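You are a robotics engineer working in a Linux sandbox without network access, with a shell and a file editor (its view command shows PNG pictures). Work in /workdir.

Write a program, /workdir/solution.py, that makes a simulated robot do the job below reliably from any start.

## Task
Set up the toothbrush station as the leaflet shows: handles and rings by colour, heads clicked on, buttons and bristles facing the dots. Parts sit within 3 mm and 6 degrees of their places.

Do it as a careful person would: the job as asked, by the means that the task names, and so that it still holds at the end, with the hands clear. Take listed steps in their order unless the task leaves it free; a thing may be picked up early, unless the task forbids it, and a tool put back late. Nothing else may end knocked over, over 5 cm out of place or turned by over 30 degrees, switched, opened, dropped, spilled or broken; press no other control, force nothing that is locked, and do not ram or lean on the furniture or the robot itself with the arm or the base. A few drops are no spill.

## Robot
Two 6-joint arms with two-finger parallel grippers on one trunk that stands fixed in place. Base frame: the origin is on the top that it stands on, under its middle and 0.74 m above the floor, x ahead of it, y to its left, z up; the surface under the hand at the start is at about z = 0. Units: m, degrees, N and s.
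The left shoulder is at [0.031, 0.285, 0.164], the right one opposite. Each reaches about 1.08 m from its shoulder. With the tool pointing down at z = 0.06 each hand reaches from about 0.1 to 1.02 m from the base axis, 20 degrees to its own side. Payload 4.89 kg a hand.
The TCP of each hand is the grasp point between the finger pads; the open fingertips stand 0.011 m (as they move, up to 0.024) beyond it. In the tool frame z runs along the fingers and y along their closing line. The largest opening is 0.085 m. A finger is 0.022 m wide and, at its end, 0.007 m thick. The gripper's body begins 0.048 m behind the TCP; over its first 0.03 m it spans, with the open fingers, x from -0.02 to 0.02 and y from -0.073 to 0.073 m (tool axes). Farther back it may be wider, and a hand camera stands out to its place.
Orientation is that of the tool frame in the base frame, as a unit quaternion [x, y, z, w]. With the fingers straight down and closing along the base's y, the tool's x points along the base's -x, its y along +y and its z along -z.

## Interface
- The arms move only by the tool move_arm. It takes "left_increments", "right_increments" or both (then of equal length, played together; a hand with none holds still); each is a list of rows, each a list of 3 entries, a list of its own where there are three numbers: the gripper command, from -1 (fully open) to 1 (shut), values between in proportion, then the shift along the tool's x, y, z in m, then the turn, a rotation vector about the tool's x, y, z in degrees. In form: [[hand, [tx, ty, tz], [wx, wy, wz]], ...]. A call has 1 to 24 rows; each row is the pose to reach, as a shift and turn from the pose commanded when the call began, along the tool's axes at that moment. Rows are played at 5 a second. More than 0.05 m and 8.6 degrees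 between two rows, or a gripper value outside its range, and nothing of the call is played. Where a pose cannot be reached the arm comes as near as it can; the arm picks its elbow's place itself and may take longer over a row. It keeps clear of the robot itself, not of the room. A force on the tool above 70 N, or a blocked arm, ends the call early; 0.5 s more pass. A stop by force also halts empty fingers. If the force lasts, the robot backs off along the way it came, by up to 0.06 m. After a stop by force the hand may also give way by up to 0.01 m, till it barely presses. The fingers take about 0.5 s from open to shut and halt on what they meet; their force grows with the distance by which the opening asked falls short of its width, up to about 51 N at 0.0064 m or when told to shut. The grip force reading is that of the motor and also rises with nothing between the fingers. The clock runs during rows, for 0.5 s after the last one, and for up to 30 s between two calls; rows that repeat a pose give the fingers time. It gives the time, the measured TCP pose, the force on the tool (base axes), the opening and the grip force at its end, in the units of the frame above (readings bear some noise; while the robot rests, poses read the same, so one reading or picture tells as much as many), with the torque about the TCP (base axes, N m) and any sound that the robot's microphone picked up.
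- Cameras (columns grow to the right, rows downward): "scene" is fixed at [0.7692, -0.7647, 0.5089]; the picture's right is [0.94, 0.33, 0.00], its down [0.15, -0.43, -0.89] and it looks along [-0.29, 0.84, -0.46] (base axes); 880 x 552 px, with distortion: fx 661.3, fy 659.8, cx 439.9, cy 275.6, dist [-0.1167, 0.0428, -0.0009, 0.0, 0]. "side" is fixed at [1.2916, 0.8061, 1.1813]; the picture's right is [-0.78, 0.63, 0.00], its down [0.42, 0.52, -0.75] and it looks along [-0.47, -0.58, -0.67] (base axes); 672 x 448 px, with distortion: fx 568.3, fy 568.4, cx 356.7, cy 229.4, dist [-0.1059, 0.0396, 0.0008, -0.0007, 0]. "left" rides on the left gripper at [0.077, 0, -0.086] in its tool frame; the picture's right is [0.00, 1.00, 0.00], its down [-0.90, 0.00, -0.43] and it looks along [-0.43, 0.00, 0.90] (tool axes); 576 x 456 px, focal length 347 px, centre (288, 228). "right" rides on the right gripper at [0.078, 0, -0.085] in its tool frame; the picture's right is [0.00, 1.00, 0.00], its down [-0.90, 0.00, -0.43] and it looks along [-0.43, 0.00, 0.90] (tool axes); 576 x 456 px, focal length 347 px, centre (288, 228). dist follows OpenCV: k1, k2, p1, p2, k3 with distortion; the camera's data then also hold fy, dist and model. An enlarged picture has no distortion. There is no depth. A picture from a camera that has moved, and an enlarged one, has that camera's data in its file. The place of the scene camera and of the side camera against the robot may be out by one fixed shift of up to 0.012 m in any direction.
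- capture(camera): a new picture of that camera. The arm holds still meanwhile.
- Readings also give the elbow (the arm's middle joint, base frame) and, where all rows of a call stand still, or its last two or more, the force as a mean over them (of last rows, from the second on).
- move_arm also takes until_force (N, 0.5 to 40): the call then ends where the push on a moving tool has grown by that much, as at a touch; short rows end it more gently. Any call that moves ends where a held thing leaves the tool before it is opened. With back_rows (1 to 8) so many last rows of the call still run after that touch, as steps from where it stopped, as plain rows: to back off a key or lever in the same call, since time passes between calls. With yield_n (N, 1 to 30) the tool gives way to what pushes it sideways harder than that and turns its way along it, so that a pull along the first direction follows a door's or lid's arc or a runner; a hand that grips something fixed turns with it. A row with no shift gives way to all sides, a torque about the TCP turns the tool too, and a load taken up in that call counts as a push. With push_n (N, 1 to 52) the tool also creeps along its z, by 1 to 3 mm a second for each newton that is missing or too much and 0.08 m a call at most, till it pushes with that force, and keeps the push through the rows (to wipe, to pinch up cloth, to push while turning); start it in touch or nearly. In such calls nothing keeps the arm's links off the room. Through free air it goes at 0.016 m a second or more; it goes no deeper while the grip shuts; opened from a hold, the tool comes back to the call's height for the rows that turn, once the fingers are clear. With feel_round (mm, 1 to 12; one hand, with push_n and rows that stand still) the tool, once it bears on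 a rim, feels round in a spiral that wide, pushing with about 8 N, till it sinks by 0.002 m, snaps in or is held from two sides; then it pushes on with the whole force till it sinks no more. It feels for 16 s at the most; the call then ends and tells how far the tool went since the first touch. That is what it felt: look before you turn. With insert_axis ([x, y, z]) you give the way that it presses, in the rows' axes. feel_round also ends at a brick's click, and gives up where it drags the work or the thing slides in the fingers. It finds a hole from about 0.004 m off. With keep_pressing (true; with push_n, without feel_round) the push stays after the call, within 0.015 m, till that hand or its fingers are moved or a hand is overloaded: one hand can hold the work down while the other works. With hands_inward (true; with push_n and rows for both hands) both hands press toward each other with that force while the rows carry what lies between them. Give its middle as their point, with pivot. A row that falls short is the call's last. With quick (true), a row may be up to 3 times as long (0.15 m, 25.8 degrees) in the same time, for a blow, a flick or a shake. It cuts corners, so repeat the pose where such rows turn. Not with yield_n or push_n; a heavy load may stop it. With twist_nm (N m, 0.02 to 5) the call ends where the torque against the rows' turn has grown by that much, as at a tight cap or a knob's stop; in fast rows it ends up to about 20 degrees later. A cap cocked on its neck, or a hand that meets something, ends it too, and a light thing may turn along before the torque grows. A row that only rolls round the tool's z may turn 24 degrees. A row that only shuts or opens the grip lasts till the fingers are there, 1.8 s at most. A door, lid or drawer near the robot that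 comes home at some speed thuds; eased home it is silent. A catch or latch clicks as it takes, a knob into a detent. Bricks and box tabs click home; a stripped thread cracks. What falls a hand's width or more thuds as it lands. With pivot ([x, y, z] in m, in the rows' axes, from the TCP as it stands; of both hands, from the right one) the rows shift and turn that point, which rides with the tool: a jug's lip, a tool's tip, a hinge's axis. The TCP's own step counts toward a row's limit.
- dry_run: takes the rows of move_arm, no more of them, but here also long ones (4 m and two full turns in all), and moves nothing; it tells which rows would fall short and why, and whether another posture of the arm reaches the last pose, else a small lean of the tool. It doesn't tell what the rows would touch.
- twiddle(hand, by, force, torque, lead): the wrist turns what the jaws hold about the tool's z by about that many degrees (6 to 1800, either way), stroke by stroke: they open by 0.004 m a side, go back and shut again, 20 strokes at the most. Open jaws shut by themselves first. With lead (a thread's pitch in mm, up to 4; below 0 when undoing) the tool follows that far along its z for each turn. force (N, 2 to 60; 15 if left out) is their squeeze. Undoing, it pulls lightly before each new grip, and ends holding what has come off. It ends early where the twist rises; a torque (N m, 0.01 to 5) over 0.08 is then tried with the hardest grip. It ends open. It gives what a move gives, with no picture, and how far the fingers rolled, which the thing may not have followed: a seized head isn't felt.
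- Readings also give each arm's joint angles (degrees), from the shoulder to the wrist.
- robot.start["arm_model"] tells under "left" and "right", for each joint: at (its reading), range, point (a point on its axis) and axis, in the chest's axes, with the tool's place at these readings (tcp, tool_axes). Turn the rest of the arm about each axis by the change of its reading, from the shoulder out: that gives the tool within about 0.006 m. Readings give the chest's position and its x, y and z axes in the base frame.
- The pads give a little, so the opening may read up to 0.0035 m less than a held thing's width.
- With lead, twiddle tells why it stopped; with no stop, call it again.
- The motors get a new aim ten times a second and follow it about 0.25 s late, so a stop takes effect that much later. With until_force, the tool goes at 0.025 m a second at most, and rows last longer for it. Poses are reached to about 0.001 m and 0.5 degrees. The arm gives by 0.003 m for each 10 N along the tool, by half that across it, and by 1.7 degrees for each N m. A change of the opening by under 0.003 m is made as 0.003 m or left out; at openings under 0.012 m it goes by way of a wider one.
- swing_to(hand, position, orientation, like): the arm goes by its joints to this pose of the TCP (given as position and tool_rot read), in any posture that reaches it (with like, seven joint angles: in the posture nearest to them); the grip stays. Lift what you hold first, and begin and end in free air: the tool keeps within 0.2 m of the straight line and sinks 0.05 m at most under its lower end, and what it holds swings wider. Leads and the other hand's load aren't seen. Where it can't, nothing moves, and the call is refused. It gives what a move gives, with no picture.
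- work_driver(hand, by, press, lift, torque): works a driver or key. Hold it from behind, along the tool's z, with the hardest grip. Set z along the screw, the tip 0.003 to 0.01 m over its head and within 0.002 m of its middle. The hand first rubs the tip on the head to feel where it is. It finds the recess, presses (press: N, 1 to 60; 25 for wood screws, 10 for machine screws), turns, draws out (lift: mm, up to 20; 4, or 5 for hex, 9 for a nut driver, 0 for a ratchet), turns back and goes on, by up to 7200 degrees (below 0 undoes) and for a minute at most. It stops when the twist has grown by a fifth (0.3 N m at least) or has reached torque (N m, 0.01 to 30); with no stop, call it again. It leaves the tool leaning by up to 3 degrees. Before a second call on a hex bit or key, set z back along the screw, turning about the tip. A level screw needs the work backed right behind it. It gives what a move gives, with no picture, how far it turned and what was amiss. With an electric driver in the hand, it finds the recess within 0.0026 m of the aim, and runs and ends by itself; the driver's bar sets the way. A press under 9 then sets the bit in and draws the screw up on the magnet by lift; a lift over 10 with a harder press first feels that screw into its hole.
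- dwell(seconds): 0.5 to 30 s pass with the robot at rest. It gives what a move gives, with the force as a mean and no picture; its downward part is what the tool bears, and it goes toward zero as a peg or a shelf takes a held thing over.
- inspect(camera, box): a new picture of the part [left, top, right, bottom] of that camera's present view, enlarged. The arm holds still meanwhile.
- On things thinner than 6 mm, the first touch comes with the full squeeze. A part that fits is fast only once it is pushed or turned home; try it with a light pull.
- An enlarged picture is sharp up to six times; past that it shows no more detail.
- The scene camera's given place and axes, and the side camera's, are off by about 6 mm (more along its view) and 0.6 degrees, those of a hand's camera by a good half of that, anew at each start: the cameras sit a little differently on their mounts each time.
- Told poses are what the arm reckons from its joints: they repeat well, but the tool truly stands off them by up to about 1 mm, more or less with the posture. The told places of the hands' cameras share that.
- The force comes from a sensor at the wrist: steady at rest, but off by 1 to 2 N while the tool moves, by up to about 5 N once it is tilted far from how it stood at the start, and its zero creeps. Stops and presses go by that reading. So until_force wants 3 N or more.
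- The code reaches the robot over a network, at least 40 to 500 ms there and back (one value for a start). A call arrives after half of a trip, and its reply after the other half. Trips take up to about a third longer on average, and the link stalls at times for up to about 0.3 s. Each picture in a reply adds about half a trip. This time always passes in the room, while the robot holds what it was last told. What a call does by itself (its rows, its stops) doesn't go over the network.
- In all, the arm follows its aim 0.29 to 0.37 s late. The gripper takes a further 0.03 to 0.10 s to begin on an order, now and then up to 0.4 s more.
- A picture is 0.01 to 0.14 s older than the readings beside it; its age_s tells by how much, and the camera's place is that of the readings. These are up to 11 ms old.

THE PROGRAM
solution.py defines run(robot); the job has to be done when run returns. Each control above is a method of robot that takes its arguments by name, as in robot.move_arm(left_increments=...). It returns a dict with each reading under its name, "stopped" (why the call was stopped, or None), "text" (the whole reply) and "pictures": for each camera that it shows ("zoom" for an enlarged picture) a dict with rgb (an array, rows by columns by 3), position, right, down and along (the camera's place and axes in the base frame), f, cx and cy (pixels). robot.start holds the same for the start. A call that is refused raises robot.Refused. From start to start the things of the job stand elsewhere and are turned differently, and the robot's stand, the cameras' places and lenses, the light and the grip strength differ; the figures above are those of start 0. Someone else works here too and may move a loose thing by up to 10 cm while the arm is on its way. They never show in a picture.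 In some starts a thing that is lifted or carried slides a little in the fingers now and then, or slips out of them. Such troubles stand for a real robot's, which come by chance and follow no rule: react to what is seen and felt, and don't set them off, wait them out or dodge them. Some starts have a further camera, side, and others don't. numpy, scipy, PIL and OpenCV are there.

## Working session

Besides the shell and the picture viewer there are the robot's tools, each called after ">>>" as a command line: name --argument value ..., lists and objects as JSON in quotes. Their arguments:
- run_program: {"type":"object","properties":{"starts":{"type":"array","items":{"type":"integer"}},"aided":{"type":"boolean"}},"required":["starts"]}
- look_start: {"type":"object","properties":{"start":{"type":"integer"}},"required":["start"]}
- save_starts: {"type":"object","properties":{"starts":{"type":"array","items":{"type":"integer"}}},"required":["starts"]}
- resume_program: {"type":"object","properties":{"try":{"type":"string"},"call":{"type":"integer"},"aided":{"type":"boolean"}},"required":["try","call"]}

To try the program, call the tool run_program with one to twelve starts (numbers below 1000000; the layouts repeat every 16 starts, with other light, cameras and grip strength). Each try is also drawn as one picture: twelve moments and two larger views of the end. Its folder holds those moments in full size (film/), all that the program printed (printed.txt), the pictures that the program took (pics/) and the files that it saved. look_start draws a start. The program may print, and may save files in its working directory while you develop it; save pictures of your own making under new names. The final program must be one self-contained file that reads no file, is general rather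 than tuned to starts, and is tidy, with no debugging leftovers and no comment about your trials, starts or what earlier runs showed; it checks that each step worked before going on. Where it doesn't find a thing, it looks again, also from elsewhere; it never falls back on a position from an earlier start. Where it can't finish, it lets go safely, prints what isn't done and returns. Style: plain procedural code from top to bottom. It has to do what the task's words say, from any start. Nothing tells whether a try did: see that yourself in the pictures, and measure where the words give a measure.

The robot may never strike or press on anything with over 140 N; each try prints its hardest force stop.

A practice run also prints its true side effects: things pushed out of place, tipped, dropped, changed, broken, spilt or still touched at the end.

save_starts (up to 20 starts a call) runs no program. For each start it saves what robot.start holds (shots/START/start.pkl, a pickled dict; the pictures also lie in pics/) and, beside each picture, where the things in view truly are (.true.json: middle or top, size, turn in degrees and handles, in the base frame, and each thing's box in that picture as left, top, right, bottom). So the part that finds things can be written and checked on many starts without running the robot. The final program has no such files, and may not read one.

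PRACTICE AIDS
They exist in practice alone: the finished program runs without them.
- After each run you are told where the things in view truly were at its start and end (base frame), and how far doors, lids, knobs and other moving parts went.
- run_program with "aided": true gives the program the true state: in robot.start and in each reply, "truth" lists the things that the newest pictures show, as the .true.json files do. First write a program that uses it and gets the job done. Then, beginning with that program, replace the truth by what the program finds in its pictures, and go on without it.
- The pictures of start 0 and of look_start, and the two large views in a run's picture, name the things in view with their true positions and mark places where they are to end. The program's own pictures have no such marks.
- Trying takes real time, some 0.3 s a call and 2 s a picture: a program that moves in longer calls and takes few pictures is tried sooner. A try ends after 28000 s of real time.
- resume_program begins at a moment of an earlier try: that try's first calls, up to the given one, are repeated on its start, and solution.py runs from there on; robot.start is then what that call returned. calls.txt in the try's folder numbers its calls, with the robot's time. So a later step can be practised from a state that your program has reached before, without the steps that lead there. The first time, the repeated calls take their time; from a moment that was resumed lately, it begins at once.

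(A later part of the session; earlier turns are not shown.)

>>> run_program --starts '[1,2,4,10,6,9,15,20]' --aided true

```text
start 1: the program ran to its end; ended at 706 s after 394 calls; force stops 0; side effects: none; picture: runs/013_start1/film.png
truly, at the start (base frame, m): charging stand middle [0.536, -0.113, 0.025], turned 90.0 degrees; toothbrush handle middle [0.54, -0.403, 0.084], turned 115.0 degrees; marker ring middle [0.391, -0.142, 0.018], turned 90.0 degrees; toothbrush handle middle [0.43, -0.403, 0.084], turned 50.0 degrees; marker ring middle [0.391, -0.03, 0.018], turned 90.0 degrees; toothbrush handle middle [0.54, -0.328, 0.084], turned 90.0 degrees; marker ring middle [0.391, -0.198, 0.018], turned 90.0 degrees; toothbrush handle middle [0.43, -0.328, 0.084], turned 145.0 degrees; marker ring middle [0.391, -0.086, 0.018], turned 90.0 degrees; brush head middle [0.559, 0.087, 0.047], turned 90.0 degrees; brush head middle [0.559, 0.162, 0.047], turned 90.0 degrees; brush head middle [0.459, 0.087, 0.047], turned 90.0 degrees; brush head middle [0.459, 0.162, 0.047], turned 90.0 degrees; blue work board middle [0.506, -0.113, 0.01], turned 90.0 degrees; leaflet middle [0.208, -0.156, 0.133], turned 92.0 degrees; blue pyjama top middle [0.291, -0.592, 0.036], its own corners (two of the hem, then the upper outer ends) [[0.296, -0.671, 0.005], [0.286, -0.599, 0.005], [0.389, -0.543, 0.005], [0.214, -0.647, 0.005]], the middle of its top edge [0.312, -0.508, 0.009], 20% lying open
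truly, at the end (base frame, m): charging stand middle [0.536, -0.113, 0.025], turned 90.0 degrees; toothbrush handle middle [0.532, -0.204, 0.1], turned 90.0 degrees; marker ring middle [0.532, -0.204, 0.153], turned 90.0 degrees; toothbrush handle middle [0.531, -0.143, 0.1], turned 91.0 degrees; marker ring middle [0.531, -0.144, 0.153], turned 90.0 degrees; toothbrush handle middle [0.531, -0.083, 0.1], turned 90.0 degrees; marker ring middle [0.531, -0.083, 0.153], turned 70.0 degrees; toothbrush handle middle [0.531, -0.023, 0.1], turned 90.0 degrees; marker ring middle [0.531, -0.023, 0.153], turned 90.0 degrees; brush head middle [0.533, -0.023, 0.196], turned 89.0 degrees; brush head middle [0.532, -0.143, 0.196], turned 89.0 degrees; brush head middle [0.533, -0.083, 0.196], turned 89.0 degrees; brush head middle [0.534, -0.204, 0.196], turned 90.0 degrees; blue work board middle [0.506, -0.113, 0.01], turned 90.0 degrees; peg middle [0.425, 0.4, 0.008], turned 80.0 degrees; peg tray middle [0.31, 0.41, 0.015], turned 90.0 degrees
The station is set up.

start 2: the program ran to its end; ended at 835 s after 438 calls; force stops 0; side effects: none; picture: runs/013_start2/film.png
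truly, at the start (base frame, m): charging stand middle [0.525, -0.128, 0.025], turned 90.0 degrees; toothbrush handle middle [0.53, -0.418, 0.084], turned 115.0 degrees; marker ring middle [0.38, -0.157, 0.018], turned 90.0 degrees; toothbrush handle middle [0.42, -0.418, 0.084], turned 50.0 degrees; marker ring middle [0.38, -0.045, 0.018], turned 90.0 degrees; toothbrush handle middle [0.53, -0.343, 0.084], turned 90.0 degrees; marker ring middle [0.38, -0.213, 0.018], turned 90.0 degrees; toothbrush handle middle [0.42, -0.343, 0.084], turned 145.0 degrees; marker ring middle [0.38, -0.101, 0.018], turned 90.0 degrees; brush head middle [0.547, 0.072, 0.047], turned 90.0 degrees; brush head middle [0.547, 0.147, 0.047], turned 90.0 degrees; brush head middle [0.447, 0.072, 0.047], turned 90.0 degrees; brush head middle [0.447, 0.147, 0.047], turned 90.0 degrees; blue work board middle [0.495, -0.128, 0.01], turned 90.0 degrees
truly, at the end (base frame, m): charging stand middle [0.525, -0.128, 0.025], turned 90.0 degrees; toothbrush handle middle [0.521, -0.218, 0.1], turned 89.0 degrees; marker ring middle [0.521, -0.219, 0.153], turned 90.0 degrees; toothbrush handle middle [0.521, -0.158, 0.1], turned 89.0 degrees; marker ring middle [0.52, -0.158, 0.153], turned 90.0 degrees; toothbrush handle middle [0.52, -0.098, 0.1], turned 91.0 degrees; marker ring middle [0.52, -0.099, 0.153], turned 90.0 degrees; toothbrush handle middle [0.521, -0.037, 0.1], turned 90.0 degrees; marker ring middle [0.521, -0.037, 0.153], turned 90.0 degrees; brush head middle [0.523, -0.037, 0.196], turned 90.0 degrees; brush head middle [0.523, -0.158, 0.196], turned 91.0 degrees; brush head middle [0.522, -0.098, 0.196], turned 91.0 degrees; brush head middle [0.523, -0.218, 0.196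], turned 91.0 degrees; blue work board middle [0.495, -0.128, 0.01], turned 90.0 degrees; peg middle [0.425, 0.4, 0.008], turned 80.0 degrees; peg tray middle [0.31, 0.41, 0.015], turned 90.0 degrees
The station is set up.

start 4: the program ran to its end; ended at 759 s after 428 calls; force stops 0; side effects: none; picture: runs/013_start4/film.png
truly, at the start (base frame, m): charging stand middle [0.529, -0.049, 0.025], turned 91.0 degrees; toothbrush handle middle [0.538, -0.339, 0.084], turned 116.0 degrees; marker ring middle [0.384, -0.08, 0.018], turned 91.0 degrees; toothbrush handle middle [0.428, -0.34, 0.084], turned 51.0 degrees; marker ring middle [0.383, 0.032, 0.018], turned 91.0 degrees; toothbrush handle middle [0.537, -0.264, 0.084], turned 91.0 degrees; marker ring middle [0.385, -0.136, 0.018], turned 91.0 degrees; toothbrush handle middle [0.427, -0.265, 0.084], turned 146.0 degrees; marker ring middle [0.383, -0.024, 0.018], turned 91.0 degrees; brush head middle [0.548, 0.151, 0.047], turned 91.0 degrees; brush head middle [0.547, 0.226, 0.047], turned 91.0 degrees; brush head middle [0.448, 0.15, 0.047], turned 91.0 degrees; brush head middle [0.447, 0.225, 0.047], turned 91.0 degrees; blue work board middle [0.499, -0.049, 0.01], turned 91.0 degrees; peg middle [0.425, 0.4, 0.008], turned 80.0 degrees
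truly, at the end (base frame, m): charging stand middle [0.529, -0.049, 0.025], turned 91.0 degrees; toothbrush handle middle [0.525, -0.138, 0.1], turned 93.0 degrees; marker ring middle [0.524, -0.138, 0.153], turned 91.0 degrees; toothbrush handle middle [0.525, -0.08, 0.1], turned 91.0 degrees; marker ring middle [0.525, -0.079, 0.153], turned 91.0 degrees; toothbrush handle middle [0.524, -0.019, 0.1], turned 91.0 degrees; marker ring middle [0.524, -0.019, 0.153], turned 91.0 degrees; toothbrush handle middle [0.522, 0.042, 0.1], turned 91.0 degrees; marker ring middle [0.522, 0.043, 0.153], turned 91.0 degrees; brush head middle [0.526, -0.019, 0.196], turned 91.0 degrees; brush head middle [0.527, -0.138, 0.196], turned 91.0 degrees; brush head middle [0.524, 0.042, 0.196], turned 91.0 degrees; brush head middle [0.527, -0.08, 0.196], turned 91.0 degrees; blue work board middle [0.499, -0.049, 0.01], turned 91.0 degrees; peg middle [0.425, 0.4, 0.008], turned 80.0 degrees; peg tray middle [0.31, 0.41, 0.015], turned 90.0 degrees
The handle of the pink brush: it slipped out of the fingers.
The station is set up.

start 10: the program ran to its end; ended at 769 s after 383 calls; force stops 0; side effects: none; picture: runs/013_start10/film.png
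truly, at the start (base frame, m): charging stand middle [0.539, -0.052, 0.025], turned 93.0 degrees; toothbrush handle middle [0.557, -0.342, 0.084], turned 118.0 degrees; marker ring middle [0.395, -0.088, 0.018], turned 93.0 degrees; toothbrush handle middle [0.447, -0.347, 0.084], turned 53.0 degrees; marker ring middle [0.39, 0.024, 0.018], turned 93.0 degrees; toothbrush handle middle [0.553, -0.267, 0.084], turned 93.0 degrees; marker ring middle [0.398, -0.144, 0.018], turned 93.0 degrees; toothbrush handle middle [0.444, -0.272, 0.084], turned 148.0 degrees; marker ring middle [0.392, -0.032, 0.018], turned 93.0 degrees; brush head middle [0.551, 0.149, 0.047], turned 93.0 degrees; brush head middle [0.548, 0.224, 0.047], turned 93.0 degrees; brush head middle [0.451, 0.144, 0.047], turned 93.0 degrees; brush head middle [0.448, 0.219, 0.047], turned 93.0 degrees; blue work board middle [0.509, -0.053, 0.01], turned 93.0 degrees; peg middle [0.425, 0.4, 0.008], turned 80.0 degrees; leaflet middle [0.204, -0.075, 0.133], turned 91.0 degrees
truly, at the end (base frame, m): charging stand middle [0.54, -0.052, 0.025], turned 93.0 degrees; toothbrush handle middle [0.614, -0.316, 0.026], turned 111.0 degrees; marker ring middle [0.396, -0.088, 0.018], turned 93.0 degrees; toothbrush handle middle [0.537, -0.081, 0.1], turned 93.0 degrees; marker ring middle [0.391, 0.024, 0.018], turned 93.0 degrees; toothbrush handle middle [0.532, -0.023, 0.1], turned 93.0 degrees; marker ring middle [0.399, -0.144, 0.018], turned 93.0 degrees; toothbrush handle middle [0.529, 0.037, 0.1], turned 93.0 degrees; marker ring middle [0.394, -0.032, 0.018], turned 93.0 degrees; brush head middle [0.552, 0.149, 0.047], turned 93.0 degrees; brush head middle [0.548, 0.224, 0.047], turned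 93.0 degrees; brush head middle [0.452, 0.144, 0.047], turned 93.0 degrees; brush head middle [0.448, 0.219, 0.047], turned 93.0 degrees; blue work board middle [0.51, -0.053, 0.01], turned 93.0 degrees; peg middle [0.425, 0.4, 0.008], turned 80.0 degrees; peg tray middle [0.31, 0.41, 0.015], turned 90.0 degrees
The handle of the yellow brush: it slipped out of the fingers.
The handle of the pink brush: it slipped out of the fingers.
The handle of the teal brush: it isn't where it was seen.
The handle of the teal brush: the arm was stopped on its way.
The handle of the teal brush: the fingers met something.
The handle of the teal brush: the fingers met something.
The handle of the teal brush: the fingers met something.
PRACTICE CAP

start 6: the program ran to its end; ended at 807 s after 476 calls; force stops 0; side effects: none; picture: runs/013_start6/film.png
truly, at the start (base frame, m): charging stand middle [0.535, -0.077, 0.025], turned 90.0 degrees; toothbrush handle middle [0.542, -0.367, 0.084], turned 115.0 degrees; marker ring middle [0.39, -0.107, 0.018], turned 90.0 degrees; toothbrush handle middle [0.432, -0.367, 0.084], turned 50.0 degrees; marker ring middle [0.39, 0.005, 0.018], turned 90.0 degrees; toothbrush handle middle [0.542, -0.292, 0.084], turned 90.0 degrees; marker ring middle [0.391, -0.163, 0.018], turned 90.0 degrees; toothbrush handle middle [0.432, -0.292, 0.084], turned 145.0 degrees; marker ring middle [0.39, -0.051, 0.018], turned 90.0 degrees; brush head middle [0.556, 0.123, 0.047], turned 90.0 degrees; brush head middle [0.556, 0.198, 0.047], turned 90.0 degrees; brush head middle [0.456, 0.123, 0.047], turned 90.0 degrees; brush head middle [0.456, 0.198, 0.047], turned 90.0 degrees; blue work board middle [0.505, -0.077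, 0.01], turned 90.0 degrees; peg middle [0.425, 0.4, 0.008], turned 80.0 degrees; peg tray middle [0.31, 0.41, 0.015], turned 90.0 degrees
truly, at the end (base frame, m): charging stand middle [0.535, -0.077, 0.025], turned 90.0 degrees; toothbrush handle middle [0.53, -0.166, 0.1], turned 90.0 degrees; marker ring middle [0.53, -0.166, 0.153], turned 90.0 degrees; toothbrush handle middle [0.53, -0.106, 0.1], turned 91.0 degrees; marker ring middle [0.53, -0.106, 0.153], turned 90.0 degrees; toothbrush handle middle [0.531, -0.047, 0.1], turned 90.0 degrees; marker ring middle [0.531, -0.046, 0.153], turned 90.0 degrees; toothbrush handle middle [0.531, 0.013, 0.1], turned 91.0 degrees; marker ring middle [0.531, 0.013, 0.153], turned 90.0 degrees; brush head middle [0.533, -0.047, 0.196], turned 90.0 degrees; brush head middle [0.532, -0.166, 0.196], turned 90.0 degrees; brush head middle [0.533, 0.013, 0.196], turned 90.0 degrees; brush head middle [0.532, -0.106, 0.196], turned 90.0 degrees; blue work board middle [0.505, -0.077, 0.01], turned 90.0 degrees; peg middle [0.425, 0.4, 0.008], turned 80.0 degrees; peg tray middle [0.31, 0.41, 0.015], turned 90.0 degrees
The handle of the purple brush: it slipped out of the fingers.
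The handle of the pink brush: it slipped out of the fingers.
The station is set up.

start 9: the program ran to its end; ended at 790 s after 384 calls; force stops 0; side effects: none; picture: runs/013_start9/film.png
truly, at the start (base frame, m): charging stand middle [0.522, -0.12, 0.025], turned 91.0 degrees; toothbrush handle middle [0.531, -0.41, 0.084], turned 116.0 degrees; marker ring middle [0.377, -0.151, 0.018], turned 91.0 degrees; toothbrush handle middle [0.421, -0.412, 0.084], turned 51.0 degrees; marker ring middle [0.375, -0.039, 0.018], turned 91.0 degrees; toothbrush handle middle [0.53, -0.335, 0.084], turned 91.0 degrees; marker ring middle [0.378, -0.207, 0.018], turned 91.0 degrees; toothbrush handle middle [0.42, -0.337, 0.084], turned 146.0 degrees; marker ring middle [0.376, -0.095, 0.018], turned 91.0 degrees; brush head middle [0.541, 0.08, 0.047], turned 91.0 degrees; brush head middle [0.54, 0.155, 0.047], turned 91.0 degrees; brush head middle [0.441, 0.079, 0.047], turned 91.0 degrees; brush head middle [0.44, 0.154, 0.047], turned 91.0 degrees; blue work board middle [0.492, -0.121, 0.01], turned 91.0 degrees; blue pyjama top middle [0.291, -0.592, 0.036], its own corners (two of the hem, then the upper outer ends) [[0.296, -0.671, 0.005], [0.286, -0.599, 0.005], [0.389, -0.543, 0.005], [0.214, -0.647, 0.005]], the middle of its top edge [0.312, -0.508, 0.009], 20% lying open; washing tub middle [0.3, -0.595, 0.042], turned 0.0 degrees
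truly, at the end (base frame, m): charging stand middle [0.522, -0.12, 0.025], turned 91.0 degrees; toothbrush handle middle [0.518, -0.211, 0.1], turned 91.0 degrees; marker ring middle [0.519, -0.211, 0.153], turned 91.0 degrees; toothbrush handle middle [0.518, -0.15, 0.1], turned 91.0 degrees; marker ring middle [0.518, -0.151, 0.153], turned 92.0 degrees; toothbrush handle middle [0.517, -0.091, 0.1], turned 91.0 degrees; marker ring middle [0.517, -0.09, 0.153], turned 91.0 degrees; toothbrush handle middle [0.515, -0.031, 0.1], turned 91.0 degrees; marker ring middle [0.515, -0.031, 0.153], turned 91.0 degrees; brush head middle [0.519, -0.091, 0.196], turned 91.0 degrees; brush head middle [0.52, -0.211, 0.196], turned 90.0 degrees; brush head middle [0.517, -0.031, 0.196], turned 90.0 degrees; brush head middle [0.52, -0.15, 0.196], turned 90.0 degrees; blue work board middle [0.492, -0.121, 0.01], turned 91.0 degrees; peg middle [0.425, 0.4, 0.008], turned 80.0 degrees; peg tray middle [0.31, 0.41, 0.015], turned 90.0 degrees
The station is set up.

start 15: the program ran to its end; ended at 1172 s after 514 calls; force stops 0; side effects: none; picture: runs/013_start15/film.png
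truly, at the start (base frame, m): charging stand middle [0.542, -0.106, 0.025], turned 91.0 degrees; toothbrush handle middle [0.55, -0.396, 0.084], turned 116.0 degrees; marker ring middle [0.397, -0.137, 0.018], turned 91.0 degrees; toothbrush handle middle [0.44, -0.397, 0.084], turned 51.0 degrees; marker ring middle [0.396, -0.025, 0.018], turned 91.0 degrees; toothbrush handle middle [0.549, -0.321, 0.084], turned 91.0 degrees; marker ring middle [0.398, -0.193, 0.018], turned 91.0 degrees; toothbrush handle middle [0.439, -0.322, 0.084], turned 146.0 degrees; marker ring middle [0.397, -0.081, 0.018], turned 91.0 degrees; brush head middle [0.562, 0.094, 0.047], turned 91.0 degrees; brush head middle [0.561, 0.169, 0.047], turned 91.0 degrees; brush head middle [0.462, 0.093, 0.047], turned 91.0 degrees; brush head middle [0.461, 0.168, 0.047], turned 91.0 degrees; blue work board middle [0.512, -0.106, 0.01], turned 91.0 degrees; peg middle [0.425, 0.4, 0.008], turned 80.0 degrees
truly, at the end (base frame, m): charging stand middle [0.542, -0.106, 0.025], turned 91.0 degrees; toothbrush handle middle [0.537, -0.196, 0.1], turned 89.0 degrees; marker ring middle [0.537, -0.196, 0.153], turned 91.0 degrees; toothbrush handle middle [0.537, -0.137, 0.1], turned 92.0 degrees; marker ring middle [0.537, -0.137, 0.153], turned 115.0 degrees; toothbrush handle middle [0.537, -0.077, 0.1], turned 91.0 degrees; marker ring middle [0.536, -0.077, 0.153], turned 91.0 degrees; toothbrush handle middle [0.536, -0.017, 0.1], turned 91.0 degrees; marker ring middle [0.536, -0.016, 0.153], turned 91.0 degrees; brush head middle [0.539, -0.196, 0.196], turned 91.0 degrees; brush head middle [0.539, -0.137, 0.196], turned 90.0 degrees; brush head middle [0.538, -0.017, 0.196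], turned 90.0 degrees; brush head middle [0.539, -0.077, 0.196], turned 91.0 degrees; blue work board middle [0.512, -0.106, 0.01], turned 91.0 degrees; peg middle [0.425, 0.4, 0.008], turned 80.0 degrees; peg tray middle [0.31, 0.41, 0.015], turned 90.0 degrees
The ring of the pink brush: it slipped out of the fingers.
The head of the yellow brush: it slipped out of the fingers.
The head of the teal brush: it slipped out of the fingers.
The station is set up.

start 20: the program ran to its end; ended at 739 s after 416 calls; force stops 0; side effects: none; picture: runs/013_start20/film.png
truly, at the start (base frame, m): charging stand middle [0.529, -0.049, 0.025], turned 91.0 degrees; toothbrush handle middle [0.538, -0.339, 0.084], turned 116.0 degrees; marker ring middle [0.384, -0.08, 0.018], turned 91.0 degrees; toothbrush handle middle [0.428, -0.34, 0.084], turned 51.0 degrees; marker ring middle [0.383, 0.032, 0.018], turned 91.0 degrees; toothbrush handle middle [0.537, -0.264, 0.084], turned 91.0 degrees; marker ring middle [0.385, -0.136, 0.018], turned 91.0 degrees; toothbrush handle middle [0.427, -0.265, 0.084], turned 146.0 degrees; marker ring middle [0.383, -0.024, 0.018], turned 91.0 degrees; brush head middle [0.548, 0.151, 0.047], turned 91.0 degrees; brush head middle [0.547, 0.226, 0.047], turned 91.0 degrees; brush head middle [0.448, 0.15, 0.047], turned 91.0 degrees; brush head middle [0.447, 0.225, 0.047], turned 91.0 degrees; blue work board middle [0.499, -0.049, 0.01], turned 91.0 degrees; leaflet middle [0.203, -0.13, 0.133], turned 88.0 degrees; peg middle [0.425, 0.4, 0.008], turned 80.0 degrees
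truly, at the end (base frame, m): charging stand middle [0.529, -0.049, 0.025], turned 91.0 degrees; toothbrush handle middle [0.525, -0.138, 0.1], turned 92.0 degrees; marker ring middle [0.526, -0.138, 0.153], turned 91.0 degrees; toothbrush handle middle [0.524, -0.079, 0.1], turned 89.0 degrees; marker ring middle [0.524, -0.079, 0.153], turned 91.0 degrees; toothbrush handle middle [0.523, -0.02, 0.1], turned 91.0 degrees; marker ring middle [0.524, -0.02, 0.153], turned 91.0 degrees; toothbrush handle middle [0.523, 0.041, 0.1], turned 91.0 degrees; marker ring middle [0.523, 0.041, 0.153], turned 91.0 degrees; brush head middle [0.525, -0.02, 0.197], turned 90.0 degrees; brush head middle [0.527, -0.138, 0.196], turned 90.0 degrees; brush head middle [0.525, 0.041, 0.196], turned 93.0 degrees; brush head middle [0.526, -0.079, 0.196], turned 90.0 degrees; blue work board middle [0.499, -0.049, 0.01], turned 91.0 degrees; peg middle [0.425, 0.4, 0.008], turned 80.0 degrees; peg tray middle [0.31, 0.41, 0.015], turned 90.0 degrees
The handle of the teal brush: it slipped out of the fingers.
The head of the purple brush: it slipped out of the fingers.
The station is set up.
```

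```bash
cd /workdir && for s in 1 2 4 6 9 10 15 20; do echo "== $s"; grep -n "!!\|MODEL" runs/013_start$s/dbg.txt | cut -c1-170 | head -20; tail -2 runs/013_start$s/dbg.txt; grep -h "hardest" runs/013_start$s/dbg.txt | tail -1 | cut -c1-220; done
```

```text
== 1
mount [-0.13  1.88 -4.33] [ 0.1  -0.42 -0.09] [0.99821526 1.0060697  0.9957773 ] 0.19598734
cpu 19.981064645
== 2
mount [ 0.47 -2.9   0.49] [-0.11 -0.1  -0.35] [0.93229795 1.0030591  1.0759405 ] 0.19536456
cpu 23.969168426
== 4
173:!! FAIL play it slipped out of the fingers
175:!! LET GO it slipped out of the fingers
mount [ 2.69 -1.99 -6.93] [-0.02  0.04  0.02] [0.98832756 1.0141567  0.9977732 ] 0.19805847
cpu 24.05635958
== 6
64:!! FAIL play it slipped out of the fingers
66:!! LET GO it slipped out of the fingers
236:!! FAIL play it slipped out of the fingers
238:!! LET GO it slipped out of the fingers
mount [-0.05 -0.27  1.26] [-0.12  0.07 -0.1 ] [0.9933219  1.0131776  0.99445397] 0.2044396
cpu 28.504775788
== 9
168:  t199 [ 421.6 -408.4  118.1] lean 12 roll 108 sw -12 F[-0.8, -0.3, 1.8] w24.4  ['MODEL: unreachable']
mount [-0.28  5.05 -0.92] [0.18 0.09 0.17] [1.0072572 1.0051725 0.9881204] 0.19652164
cpu 20.443906925
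== 10
137:!! FAIL play it slipped out of the fingers
139:!! LET GO it slipped out of the fingers
311:!! FAIL play it slipped out of the fingers
313:!! LET GO it slipped out of the fingers
520:!! FAIL pick it isn't where it was seen
521:!! LET GO it isn't where it was seen
553:!! FAIL travel the arm was stopped on its way
554:!! LET GO the arm was stopped on its way
589:!! FAIL close_at the fingers met something
590:!! LET GO the fingers met something
625:!! FAIL close_at the fingers met something
626:!! LET GO the fingers met something
661:!! FAIL close_at the fingers met something
662:!! LET GO the fingers met something
mount [-1.5  -1.38 -5.01] [-0.03  0.29  0.21] [0.9586264 1.0119392 1.0324277] 0.18931599
cpu 34.819352986
  t664 [ 600.7 -320.1  105.1] lean 54 roll -12 sw 3 F[-0.5, -2.1, -0.6] w42.5  ['the right upper arm leant on something, up to 77 N', 'hardest press of base, trunk or arm so far: 77 N', 'stops so far: 1', 'stopped in row
== 15
426:!! FAIL play it slipped out of the fingers
428:!! LET GO it slipped out of the fingers
621:!! FAIL play it slipped out of the fingers
623:!! LET GO it slipped out of the fingers
775:!! FAIL play it slipped out of the fingers
777:!! LET GO it slipped out of the fingers
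mount [ 2.21 -2.09  7.6 ] [0.4  0.24 0.41] [0.98445475 1.0064167  1.0100346 ] 0.19792762
cpu 30.326463377
== 20
240:!! FAIL play it slipped out of the fingers
242:!! LET GO it slipped out of the fingers
528:!! FAIL play it slipped out of the fingers
530:!! LET GO it slipped out of the fingers
mount [ 2.71 -1.77  5.45] [-0.21 -0.12 -0.29] [1.0484269 0.9985149 0.9577495] 0.21573144
cpu 25.935528856
```

View /workdir/runs/013_start10/film.png

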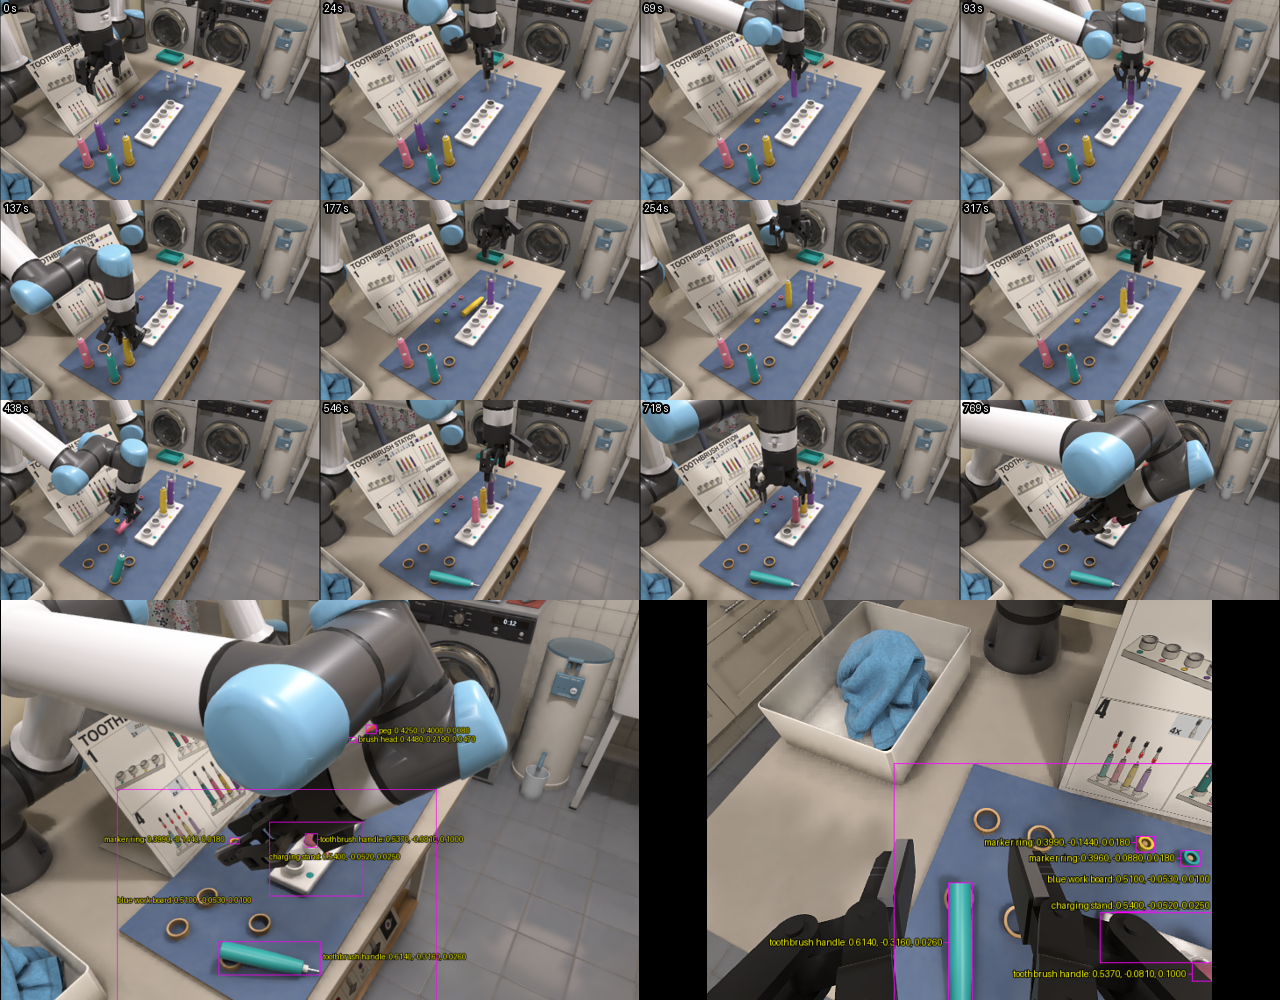

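```bash
cd /workdir && sed -n 296,400p runs/013_start10/dbg.txt | cut -c1-230
```

```text
> choose_grip cpu 14
< choose_grip [5.0 -0.0 109.3] yaw -0.0 tilt 168.0
  t341 [ 524.8 -189.5  280.3] lean 6 roll 6 sw 12 F[0.9, -0.3, -0.3] w42.5  
  t347 [ 451.6 -345.3  240.8] lean 12 roll 157 sw -6 F[0.6, -0.2, -0.6] w42.5  
  t348 [ 451.7 -345.2  201.4] lean 12 roll 157 sw -6 F[0.9, -0.3, -0.6] w42.5  
  best#125 pick v[44] handle pink q=0.93 [446.5 -347.1 8.0] yaw 17.8 tilt 0.0 d=[-0.6 -0.6  0. ] r=[ 0.  0. -0.] | err [-0.5 -0.1 -0.5] dyaw 54.8 tilt 0 [0.93]
  t350 [ 451.7 -345.3  201.5] lean 12 roll 157 sw -6 F[0.8, -0.3, -0.3] w42.5  
  t354 [ 451.4 -345.6  116.9] lean 12 roll 157 sw -6 F[1.1, -1.0, -0.3] w42.5 {'until_force': 6} 
  t356 [ 451.  -345.8  117.2] lean 12 roll 157 sw -6 F[0.4, -0.5, -0.4] w24.8  
  t358 [ 451.3 -345.6  157.6] lean 12 roll 157 sw -6 F[1.0, -0.6, -1.5] w24.8  
  best#126 check_hold v[45] handle pink q=0.85 [446.5 -346.4 48.6] yaw 17.8 tilt 0.8 d=[-0.   1.   0.7] r=[0.7 0.1 0. ] | err [-0.  -0.3  0.1] dyaw 54.8 tilt 1 [0.85, 0.72, 0.5, 0.45, 0.42, 0.39]
  fit#132 check_hold v[45] handle pink q=0.59 [446.3 -346.9 47.9] yaw 17.8 tilt 0.1 d=[-0.4  0.5  0. ] r=[ 0. -0. -0.] | err [-0.7 -0.  -0.6] dyaw 54.8 tilt 1
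> fit_on 1 cpu 14
> choose_turn 1 handle cpu 14
< choose_turn -90
!! FAIL play it slipped out of the fingers
  t362 [ 455.5 -227.   157.2] lean 8 roll 50 sw 6 F[0.9, -1.1, -0.1] w0.0  ['stopped in row 17 (right hand): the held thing left the tool; the commanded pose is now th']
!! LET GO it slipped out of the fingers
> let_go cpu 15
  t364 [ 455.5 -227.   157.1] lean 8 roll 50 sw 6 F[1.2, -0.9, -0.1] w30.1  
  t366 [ 455.4 -227.1  280.3] lean 8 roll 50 sw 6 F[0.8, -0.8, -1.1] w30.1  
> do_step handle 1 1 cpu 15
> survey 180 cpu 15
  t369 [450.1 186.1 329.6] lean 0 roll 44 sw 46 F[0.5, -0.6, -0.5] w85.3  
  t371 [456.7  66.  329.3] lean 0 roll 36 sw 38 F[0.4, -0.1, -0.5] w85.3  
  t373 [461.8 -54.1 329.6] lean 0 roll 26 sw 28 F[0.6, -0.3, -0.5] w85.3  
  t375 [ 466.6 -174.   329.1] lean 0 roll 12 sw 15 F[0.6, 0.1, -0.5] w85.3  
  t377 [ 472.4 -293.8  329.8] lean 0 roll -4 sw -1 F[0.3, -0.3, -0.4] w85.3  
> stand_from_dots cpu 15
< stand_from_dots [532.9 -52.3 24.0] yaw 2.7 tilt 0.0
  explain v49 handle teal n=1613 score=0.82 [556.1 -341.2 8.0] yaw 2.7 tilt 0.0 | err [-0.9  0.8 -0.5] dyaw -25.3 tilt 0
  explain v48 handle pink n=2521 score=0.92 [478.0 -213.8 21.7] yaw 114.7 tilt 89.7 | err [-0.6  0.5  1.1] dyaw 179.7 tilt 90
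  explain v46 ring teal n=336 score=0.69 [394.7 -87.6 14.0] yaw 2.7 tilt 0.0 | err [-0.3  0.4  0. ] dyaw -0.3 tilt 0
  explain v49 ring pink n=268 score=0.67 [389.6 24.4 14.0] yaw 2.7 tilt 0.0 | err [-0.4  0.4  0. ] dyaw -0.3 tilt 0
  explain v47 ring yellow n=298 score=0.74 [397.3 -143.4 14.0] yaw 2.7 tilt 0.0 | err [-0.7  0.6  0. ] dyaw -0.3 tilt 0
  explain v50 ring purple n=304 score=0.70 [392.2 -31.6 14.0] yaw 2.7 tilt 0.0 | err [0.2 0.4 0. ] dyaw -0.3 tilt 0
  explain v48 head white n=644 score=0.80 [446.1 219.3 8.0] yaw 3.0 tilt 0.0 | err [ 0.1  0.4 -0.5] dyaw 0.0 tilt 0
  explain v48 head white n=605 score=0.83 [449.5 144.2 8.0] yaw 1.8 tilt 0.0 | err [ 0.5  0.3 -0.5] dyaw -1.2 tilt 0
  explain v49 head white n=559 score=0.77 [549.1 148.3 8.0] yaw 4.5 tilt 0.0 | err [ 0.1 -0.5 -0.5] dyaw 1.5 tilt 0
  explain v48 head white n=533 score=0.77 [546.0 223.3 8.0] yaw 5.0 tilt 0.0 | err [-0.  -0.5 -0.5] dyaw 2.0 tilt 0
> finish_handle 1 cpu 17
< finish_handle False
> look_closer cpu 17
  t385 [ 589.6 -279.2  280.2] lean 0 roll 156 sw 1 F[0.1, -0.5, -0.9] w85.3  
  t391 [ 459.4 -315.9  280. ] lean 0 roll -22 sw -4 F[0.9, -0.7, -0.5] w85.3  
  t393 [ 441.8 -321.3  279.6] lean 0 roll -45 sw -6 F[0.9, -0.4, -0.4] w85.3  
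  explain v52 handle pink n=26308 score=0.97 [478.3 -213.8 20.5] yaw -65.6 tilt 90.0 | err [-0.4  0.5 -0.6] dyaw -0.6 tilt 90
< look_closer 
> pick cpu 18
> choose_grip cpu 18
< choose_grip [22.1 -0.0 40.0] yaw -50.9 tilt 90.0
  t398 [ 495.6 -250.5   82.3] lean 0 roll 70 sw 5 F[0.8, -0.4, 0.1] w42.5  
  best#159 pick v[53] handle pink q=0.90 [478.6 -214.5 20.5] yaw -65.5 tilt 90.0 d=[ 0.  -0.   0.7] r=[-0.  0. -0.] | err [-0.1 -0.2 -0.6] dyaw -0.5 tilt 90 [0.9]
  t400 [ 495.5 -250.5   82.4] lean 0 roll 70 sw 5 F[0.3, -0.2, -0.5] w42.5  
  t403 [ 495.2 -250.5   42.5] lean 0 roll 70 sw 4 F[0.6, -0.3, -0.3] w42.5 {'until_force': 6} 
  t404 [ 495.2 -250.5   42.7] lean 0 roll 70 sw 4 F[0.8, 0.0, 0.3] w25.7  
  t406 [ 494.8 -250.6   82.4] lean 0 roll 70 sw 4 F[0.8, -0.1, -1.5] w25.7  
  best#160 check_hold v[54] handle pink q=0.75 [478.4 -214.2 61.3] yaw -62.0 tilt 90.2 d=[ 1.1 -0.1 -0.2] r=[-0.2 -0.1 -0. ] | err [ 0.4  0.  -0. ] dyaw 4.0 tilt 90 [0.75, 0.75, 0.75, 0.74, 0.61, 0.61]
  fit#166 check_hold v[54] handle pink q=0.75 [478.3 -214.4 60.8] yaw -58.6 tilt 90.1 d=[0.6 0.1 0. ] r=[-0.  0. -0.] | err [ 0.5 -0.1 -0.3] dyaw 7.4 tilt 90
> set_down cpu 18
  t412 [ 451.9 -151.7  106.7] lean 0 roll -74 sw 18 F[0.5, -0.4, -1.5] w25.7  
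  t414 [ 451.8 -151.7   86.3] lean 0 roll -74 sw 18 F[0.3, -0.4, -0.7] w25.7  
  t416 [ 451.6 -152.    54.8] lean 0 roll -74 sw 18 F[0.4, -0.4, -1.1] w25.7 {'until_force': 5} 
  t419 [ 451.6 -152.    42.7] lean 0 roll -74 sw 18 F[0.6, -0.4, 0.5] w25.7 {'until_force': 4} ['stopped in row 9 (right hand): the force on the tool changed by as much as was asked; the ']
  t420 [ 451.5 -152.    42.7] lean 0 roll -74 sw 18 F[0.6, 0.1, -0.2] w40.9  
  t422 [ 451.6 -152.1  280.3] lean 0 roll -74 sw 18 F[0.8, -0.4, -0.5] w40.9  
> look_closer cpu 18
  t426 [374.2 -88.3 279.7] lean 0 roll 27 sw 29 F[0.6, -0.8, -0.4] w85.3  
  t432 [518.  -85.6 280. ] lean 0 roll -153 sw 22 F[0.5, -0.4, -0.5] w85.3  
  t433 [523.8 -85.4 280. ] lean 0 roll -160 sw 22 F[0.3, -0.3, -0.7] w85.3  
  explain v55 handle pink n=26638 score=0.96 [438.7 -192.6 20.4] yaw -87.5 tilt 90.0 | err [-0.5 -0.2 -0.6] dyaw -179.5 tilt 90
< look_closer 
> pick cpu 19
> choose_grip cpu 19
< choose_grip [22.1 -0.0 40.0] yaw -50.9 tilt 90.0
  t438 [ 443.2 -152.3   81.7] lean 15 roll -77 sw 16 F[0.9, -0.2, -0.6] w41.8  
  best#169 pick v[57] handle pink q=0.84 [438.4 -192.3 20.4] yaw 2.4 tilt 90.0 d=[ 0.  -0.3  0.3] r=[ 0.  0. -0.] | err [-0.8  0.1 -0.5] dyaw -89.6 tilt 90 [0.84]
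  t440 [ 443.2 -152.3   81.9] lean 15 roll -77 sw 16 F[1.0, -0.6, -0.6] w41.8  
  t442 [ 442.2 -152.2   41.7] lean 15 roll -77 sw 16 F[0.5, -0.3, -0.4] w41.8 {'until_force': 6} 
  t444 [ 442.3 -152.2   41.8] lean 15 roll -77 sw 16 F[0.9, -0.6, -0.6] w25.7  
  t446 [ 442.  -152.3   81.8] lean 15 roll -77 sw 16 F[0.8, -0.7, -1.3] w25.7  
  best#170 check_hold v[58] handle pink q=0.75 [438.2 -192.6 61.3] yaw 3.0 tilt 90.1 d=[ 0.8 -0.1 -0.1] r=[ 0.1 -0.2  0. ] | err [-0.2  0.8  0.2] dyaw -90.0 tilt 90 [0.75, 0.74, 0.75, 0.31, 0.23, 0.22]
  fit#176 check_hold v[58] handle pink q=0.75 [437.9 -192.5 60.9] yaw 2.2 tilt 89.9 d=[ 0.3 -0.2  0. ] r=[ 0. -0. -0.] | err [-0.3  0.9 -0. ] dyaw -90.8 tilt 90
> set_down cpu 19
  t448 [ 451.  -151.7   86.6] lean 0 roll -74 sw 18 F[0.5, -0.6, -1.3] w25.7  
  t450 [ 451.5 -151.7   55.2] lean 0 roll -74 sw 18 F[0.6, -0.4, -0.9] w25.7 {'until_force': 5} 
  t453 [ 451.3 -152.    42.8] lean 0 roll -74 sw 18 F[0.8, -0.8, 0.7] w25.7 {'until_force': 4} ['stopped in row 9 (right hand): the force on the tool changed by as much as was asked; the ']
  t454 [ 451.3 -152.    42.8] lean 0 roll -74 sw 18 F[0.9, -0.6, 0.0] w40.3  
  t457 [ 451.4 -151.8  279.6] lean 0 roll -74 sw 18 F[0.7, -0.6, -1.6] w40.3  
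> look_closer cpu 19
  t460 [373.6 -88.8 280.2] lean 0 roll 27 sw 29 F[0.9, -1.3, -0.4] w85.3  
  t466 [517.5 -85.7 280.2] lean 0 roll -153 sw 22 F[0.4, -1.1, -0.1] w85.3  
  t467 [523.3 -85.6 280.2] lean 0 roll -160 sw 22 F[0.6, -0.4, -0.5] w85.3  
  explain v60 handle pink n=25856 score=0.96 [460.3 -191.8 20.6] yaw 92.4 tilt 90.0 | err [ 0.1  0.6 -0.4] dyaw -0.6 tilt 90
< look_closer 
> pick cpu 20
> choose_grip cpu 20
< choose_grip [15.0 -0.0 57.0] yaw -0.0 tilt 135.0
  t473 [ 457.4 -135.1   75.6] lean 45 roll -46 sw 37 F[-1.1, -2.6, 0.1] w41.8  
  best#179 pick v[61] handle pink q=1.00 [460.6 -191.6 20.6] yaw 92.5 tilt 90.0 d=[0.  0.3 0.2] r=[ 0.1 -0.  -0. ] | err [ 0.2  0.8 -0.4] dyaw -0.5 tilt 90 [1.0]
  t474 [ 458.1 -134.6   75.8] lean 45 roll -46 sw 36 F[-0.6, -2.7, -0.3] w41.8  
  t477 [ 458.4 -134.2   35.7] lean 45 roll -46 sw 36 F[-0.3, -2.2, -0.2] w41.8 {'until_force': 6} 
  t478 [ 458.4 -134.2   35.8] lean 45 roll -46 sw 36 F[-0.6, -2.5, -0.3] w41.8  
  t480 [ 457.5 -135.    35.7] lean 45 roll -46 sw 36 F[-0.2, -2.2, -0.1] w41.8  
  t481 [ 457.5 -135.    35.7] lean 45 roll -46 sw 36 F[-0.4, -2.3, 0.1] w41.8  
```

```bash
cd /workdir && sed -n 505,600p runs/013_start10/dbg.txt | cut -c1-330; ls runs/013_start10/film
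```

```text
  t625 [534.7 -81.4 279.8] lean 0 roll -72 sw 22 F[0.5, -0.2, -0.6] w40.0  
  t628 [607.2 -79.8 280.8] lean 0 roll -163 sw 20 F[0.3, -0.4, -0.5] w85.3  
> sees_handle 1 cpu 22
  fit#212 sees_handle v[73] handle pink q=0.95 [534.6 -81.5 24.0] yaw 2.8 tilt 0.2 d=[-0.   0.3  0. ] r=[0. 0. 0.] | err [-0.2  0.4 -0.5] dyaw -0.2 tilt 0
< sees_handle True
> button_angle cpu 22
  fit#213 button_angle v[73] button pink q=0.72 [534.6 -81.5 23.3] yaw 2.5 tilt 0.2 d=[-0.  -0.   1.3] r=[-0.  -0.   1.9] | err [-0.2  0.4 -1.2] dyaw -0.5 tilt 0
< button_angle -0.31281066045005446
< finish_handle True
> do_step handle 0 0 cpu 22
> pick cpu 22
> choose_grip cpu 22
< choose_grip [0.0 -0.0 107.6] yaw -0.0 tilt 180.0
  t633 [ 556.5 -341.4  199.4] lean 0 roll -100 sw -7 F[-0.1, -1.0, 0.1] w41.8  
  best#214 pick v[74] handle teal q=0.00 [556.1 -341.2 8.0] yaw -87.2 tilt 0.0 d=[0. 0. 0.] r=[0. 0. 0.] | err [-56.9 -25.2  57.5] dyaw -108.2 tilt 99 [0.0]
!! FAIL pick it isn't where it was seen
!! LET GO it isn't where it was seen
> let_go cpu 22
  t635 [ 556.3 -341.2  280. ] lean 0 roll -100 sw -7 F[0.9, -0.7, -0.3] w41.8  
> do_step handle 0 1 cpu 22
> survey 180 cpu 22
  t639 [451.1 186.2 328.8] lean 0 roll 44 sw 46 F[0.2, -0.7, -0.4] w85.3  
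  t641 [457.  66. 329.] lean 0 roll 36 sw 38 F[0.7, 0.0, -0.3] w85.3  
  t643 [461.6 -54.1 330.2] lean 0 roll 26 sw 28 F[0.3, -0.6, -0.5] w85.3  
  t645 [ 466.7 -173.3  329.5] lean 0 roll 12 sw 15 F[0.1, -0.1, -0.8] w85.3  
  t647 [ 471.9 -293.7  330.3] lean 0 roll -4 sw -1 F[0.8, -0.3, -0.5] w85.3  
> stand_from_dots cpu 23
< stand_from_dots [532.7 -52.5 24.0] yaw 2.9 tilt 0.0
  explain v77 handle teal n=2425 score=0.70 [535.4 -350.4 37.2] yaw 27.6 tilt 97.4 | err [-9.2 -3.9  1.4] dyaw 6.6 tilt 99
  explain v75 ring teal n=324 score=0.69 [394.8 -87.6 14.0] yaw 2.9 tilt 0.0 | err [-0.2  0.4  0. ] dyaw -0.1 tilt 0
  explain v78 ring pink n=271 score=0.66 [389.8 24.4 14.0] yaw 2.9 tilt 0.0 | err [-0.2  0.4  0. ] dyaw -0.1 tilt 0
  explain v76 ring yellow n=304 score=0.74 [397.4 -143.4 14.0] yaw 2.9 tilt 0.0 | err [-0.6  0.6  0. ] dyaw -0.1 tilt 0
  explain v79 ring purple n=304 score=0.68 [392.3 -31.5 14.0] yaw 2.9 tilt 0.0 | err [0.3 0.5 0. ] dyaw -0.1 tilt 0
  explain v77 head white n=643 score=0.81 [446.2 219.4 8.0] yaw 4.3 tilt 0.0 | err [ 0.2  0.5 -0.5] dyaw 1.3 tilt 0
  explain v77 head white n=593 score=0.82 [449.6 144.1 8.0] yaw 2.8 tilt 0.0 | err [ 0.6  0.2 -0.5] dyaw -0.2 tilt 0
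  explain v78 head white n=569 score=0.76 [549.4 148.5 8.0] yaw 3.5 tilt 0.0 | err [ 0.4 -0.4 -0.5] dyaw 0.5 tilt 0
  explain v77 head white n=536 score=0.69 [546.1 223.8 8.0] yaw -36.3 tilt 0.0 | err [-0.3 -1.4 -0.5] dyaw -39.3 tilt 0
> finish_handle 0 cpu 25
< finish_handle False
> look_closer cpu 25
  t653 [ 602.  -240.3  279.7] lean 0 roll 71 sw 5 F[0.3, -0.4, -0.6] w85.3  
  t659 [ 699.5 -385.3  267.5] lean 10 roll -89 sw -5 F[0.1, -0.7, -0.1] w85.3  
  explain v81 handle teal n=29226 score=0.91 [546.6 -344.6 37.0] yaw 21.2 tilt 99.2 | err [ 2.1  0.9 -1.1] dyaw 0.2 tilt 99
< look_closer 
> pick cpu 25
> choose_grip cpu 25
< choose_grip [15.0 -0.0 57.0] yaw -0.0 tilt 135.0
  t664 [ 600.7 -320.1  105.1] lean 54 roll -12 sw 3 F[-0.5, -2.1, -0.6] w42.5  ['the right upper arm leant on something, up to 77 N', 'hardest press of base, trunk or arm so far: 77 N', 'stops so far: 1', 'stopped in row 19 (right hand): the arm was blocked (upper arm on something outside); the ']
!! FAIL travel the arm was stopped on its way
!! LET GO the arm was stopped on its way
> let_go cpu 25
  t666 [ 600.9 -320.   279.5] lean 54 roll -12 sw 3 F[-0.2, -1.0, -0.9] w42.5  ['the right upper arm leant on something, up to 57 N']
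> do_step handle 0 2 cpu 25
> survey 180 cpu 25
  t670 [451.  186.1 330.5] lean 0 roll 44 sw 46 F[0.8, -1.1, -0.5] w85.3  
  t672 [456.3  66.  329.5] lean 0 roll 36 sw 38 F[0.9, 0.1, -0.6] w85.3  
  t674 [461.8 -54.4 329.4] lean 0 roll 25 sw 28 F[0.2, -0.3, -0.3] w85.3  
  t676 [ 467.3 -174.   329.5] lean 0 roll 12 sw 15 F[0.6, 0.0, -0.2] w85.3  
  t678 [ 472.4 -293.9  329.5] lean 0 roll -4 sw -1 F[0.4, -0.1, -0.7] w85.3  
> stand_from_dots cpu 26
< stand_from_dots [532.9 -52.4 24.0] yaw 2.8 tilt 0.0
  explain v84 handle teal n=2439 score=0.70 [535.6 -350.6 36.6] yaw 27.5 tilt 97.3 | err [-9.1 -3.9  0.9] dyaw 6.5 tilt 99
  explain v82 ring teal n=329 score=0.68 [394.8 -87.5 14.0] yaw 2.8 tilt 0.0 | err [-0.2  0.5  0. ] dyaw -0.2 tilt 0
  explain v85 ring pink n=260 score=0.67 [389.6 24.3 14.0] yaw 2.8 tilt 0.0 | err [-0.4  0.3  0. ] dyaw -0.2 tilt 0
  explain v83 ring yellow n=297 score=0.74 [397.4 -143.3 14.0] yaw 2.8 tilt 0.0 | err [-0.6  0.7  0. ] dyaw -0.2 tilt 0
  explain v86 ring purple n=302 score=0.69 [392.3 -31.7 14.0] yaw 2.8 tilt 0.0 | err [0.3 0.3 0. ] dyaw -0.2 tilt 0
  explain v84 head white n=638 score=0.81 [446.1 219.2 8.0] yaw 3.8 tilt 0.0 | err [ 0.1  0.3 -0.5] dyaw 0.8 tilt 0
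  explain v84 head white n=605 score=0.83 [449.5 144.1 8.0] yaw 1.9 tilt 0.0 | err [ 0.5  0.2 -0.5] dyaw -1.1 tilt 0
  explain v85 head white n=594 score=0.78 [549.4 148.5 8.0] yaw 2.7 tilt 0.0 | err [ 0.4 -0.4 -0.5] dyaw -0.3 tilt 0
  explain v84 head white n=507 score=0.67 [545.9 223.4 8.0] yaw -31.3 tilt 0.0 | err [-0.4 -1.7 -0.5] dyaw -34.3 tilt 0
> finish_handle 0 cpu 28
< finish_handle False
> look_closer cpu 28
  t684 [ 602.3 -240.2  279.5] lean 0 roll 71 sw 5 F[0.4, -0.5, 0.2] w85.3  
  t690 [ 700.5 -385.5  267.7] lean 10 roll -89 sw -5 F[0.4, -0.5, 0.0] w85.3  
  explain v88 handle teal n=29524 score=0.91 [546.2 -344.8 36.9] yaw 21.2 tilt 99.1 | err [ 1.7  0.7 -1. ] dyaw 0.2 tilt 99
< look_closer 
> pick cpu 28
> choose_grip cpu 28
< choose_grip [15.0 -0.0 57.0] yaw -0.0 tilt 135.0
  t695 [ 600.5 -320.9   84.6] lean 54 roll -12 sw 3 F[0.2, -1.9, -1.3] w42.5  ['the right upper arm leant on something, up to 58 N']
  best#263 pick v[89] handle teal q=0.80 [544.6 -345.8 37.2] yaw 23.3 tilt 99.1 d=[-0.   0.3 -1.9] r=[ 0.2 -0.   0. ] | err [-0.1 -0.1 -0.7] dyaw 2.3 tilt 99 [0.8]
  t696 [ 598.1 -321.7   84.7] lean 54 roll -12 sw 3 F[0.6, -1.7, -1.3] w42.5  ['the right upper arm leant on something, up to 58 N']
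  t698 [ 598.8 -321.8   69.1] lean 54 roll -12 sw 3 F[0.1, -2.2, -1.2] w42.5 {'until_force': 6} ['the right upper arm leant on something, up to 73 N', 'stops so far: 2', 'stopped in row 6 (right hand): the arm was blocked (upper arm on something outside); the c']
!! FAIL close_at the fingers met something
!! LET GO the fingers met something
> let_go cpu 29
  t700 [ 598.7 -322.1  279.5] lean 54 roll -12 sw 3 F[0.5, -2.0, -1.2] w42.5  ['the right upper arm leant on something, up to 66 N']
> do_step handle 0 3 cpu 29
> survey 180 cpu 29
  t704 [449.9 185.4 329.7] lean 0 roll 44 sw 46 F[0.5, -1.2, -0.3] w85.3  
  t706 [455.7  65.2 329.8] lean 0 roll 35 sw 38 F[0.9, -0.7, -0.2] w85.3  
  t708 [462.1 -54.  330.1] lean 0 roll 26 sw 28 F[0.4, -0.5, -0.5] w85.3  
  t710 [ 467.2 -173.9  329.9] lean 0 roll 12 sw 15 F[0.4, -0.1, -0.8] w85.3  
  t712 [ 472.6 -293.9  329.7] lean 0 roll -4 sw -1 F[0.6, -0.1, -0.5] w85.3  
> stand_from_dots cpu 29
00_0s.png
01_24s.png
02_69s.png
03_93s.png
04_137s.png
05_177s.png
06_254s.png
07_317s.png
08_438s.png
09_546s.png
10_718s.png
11_769s.png
```

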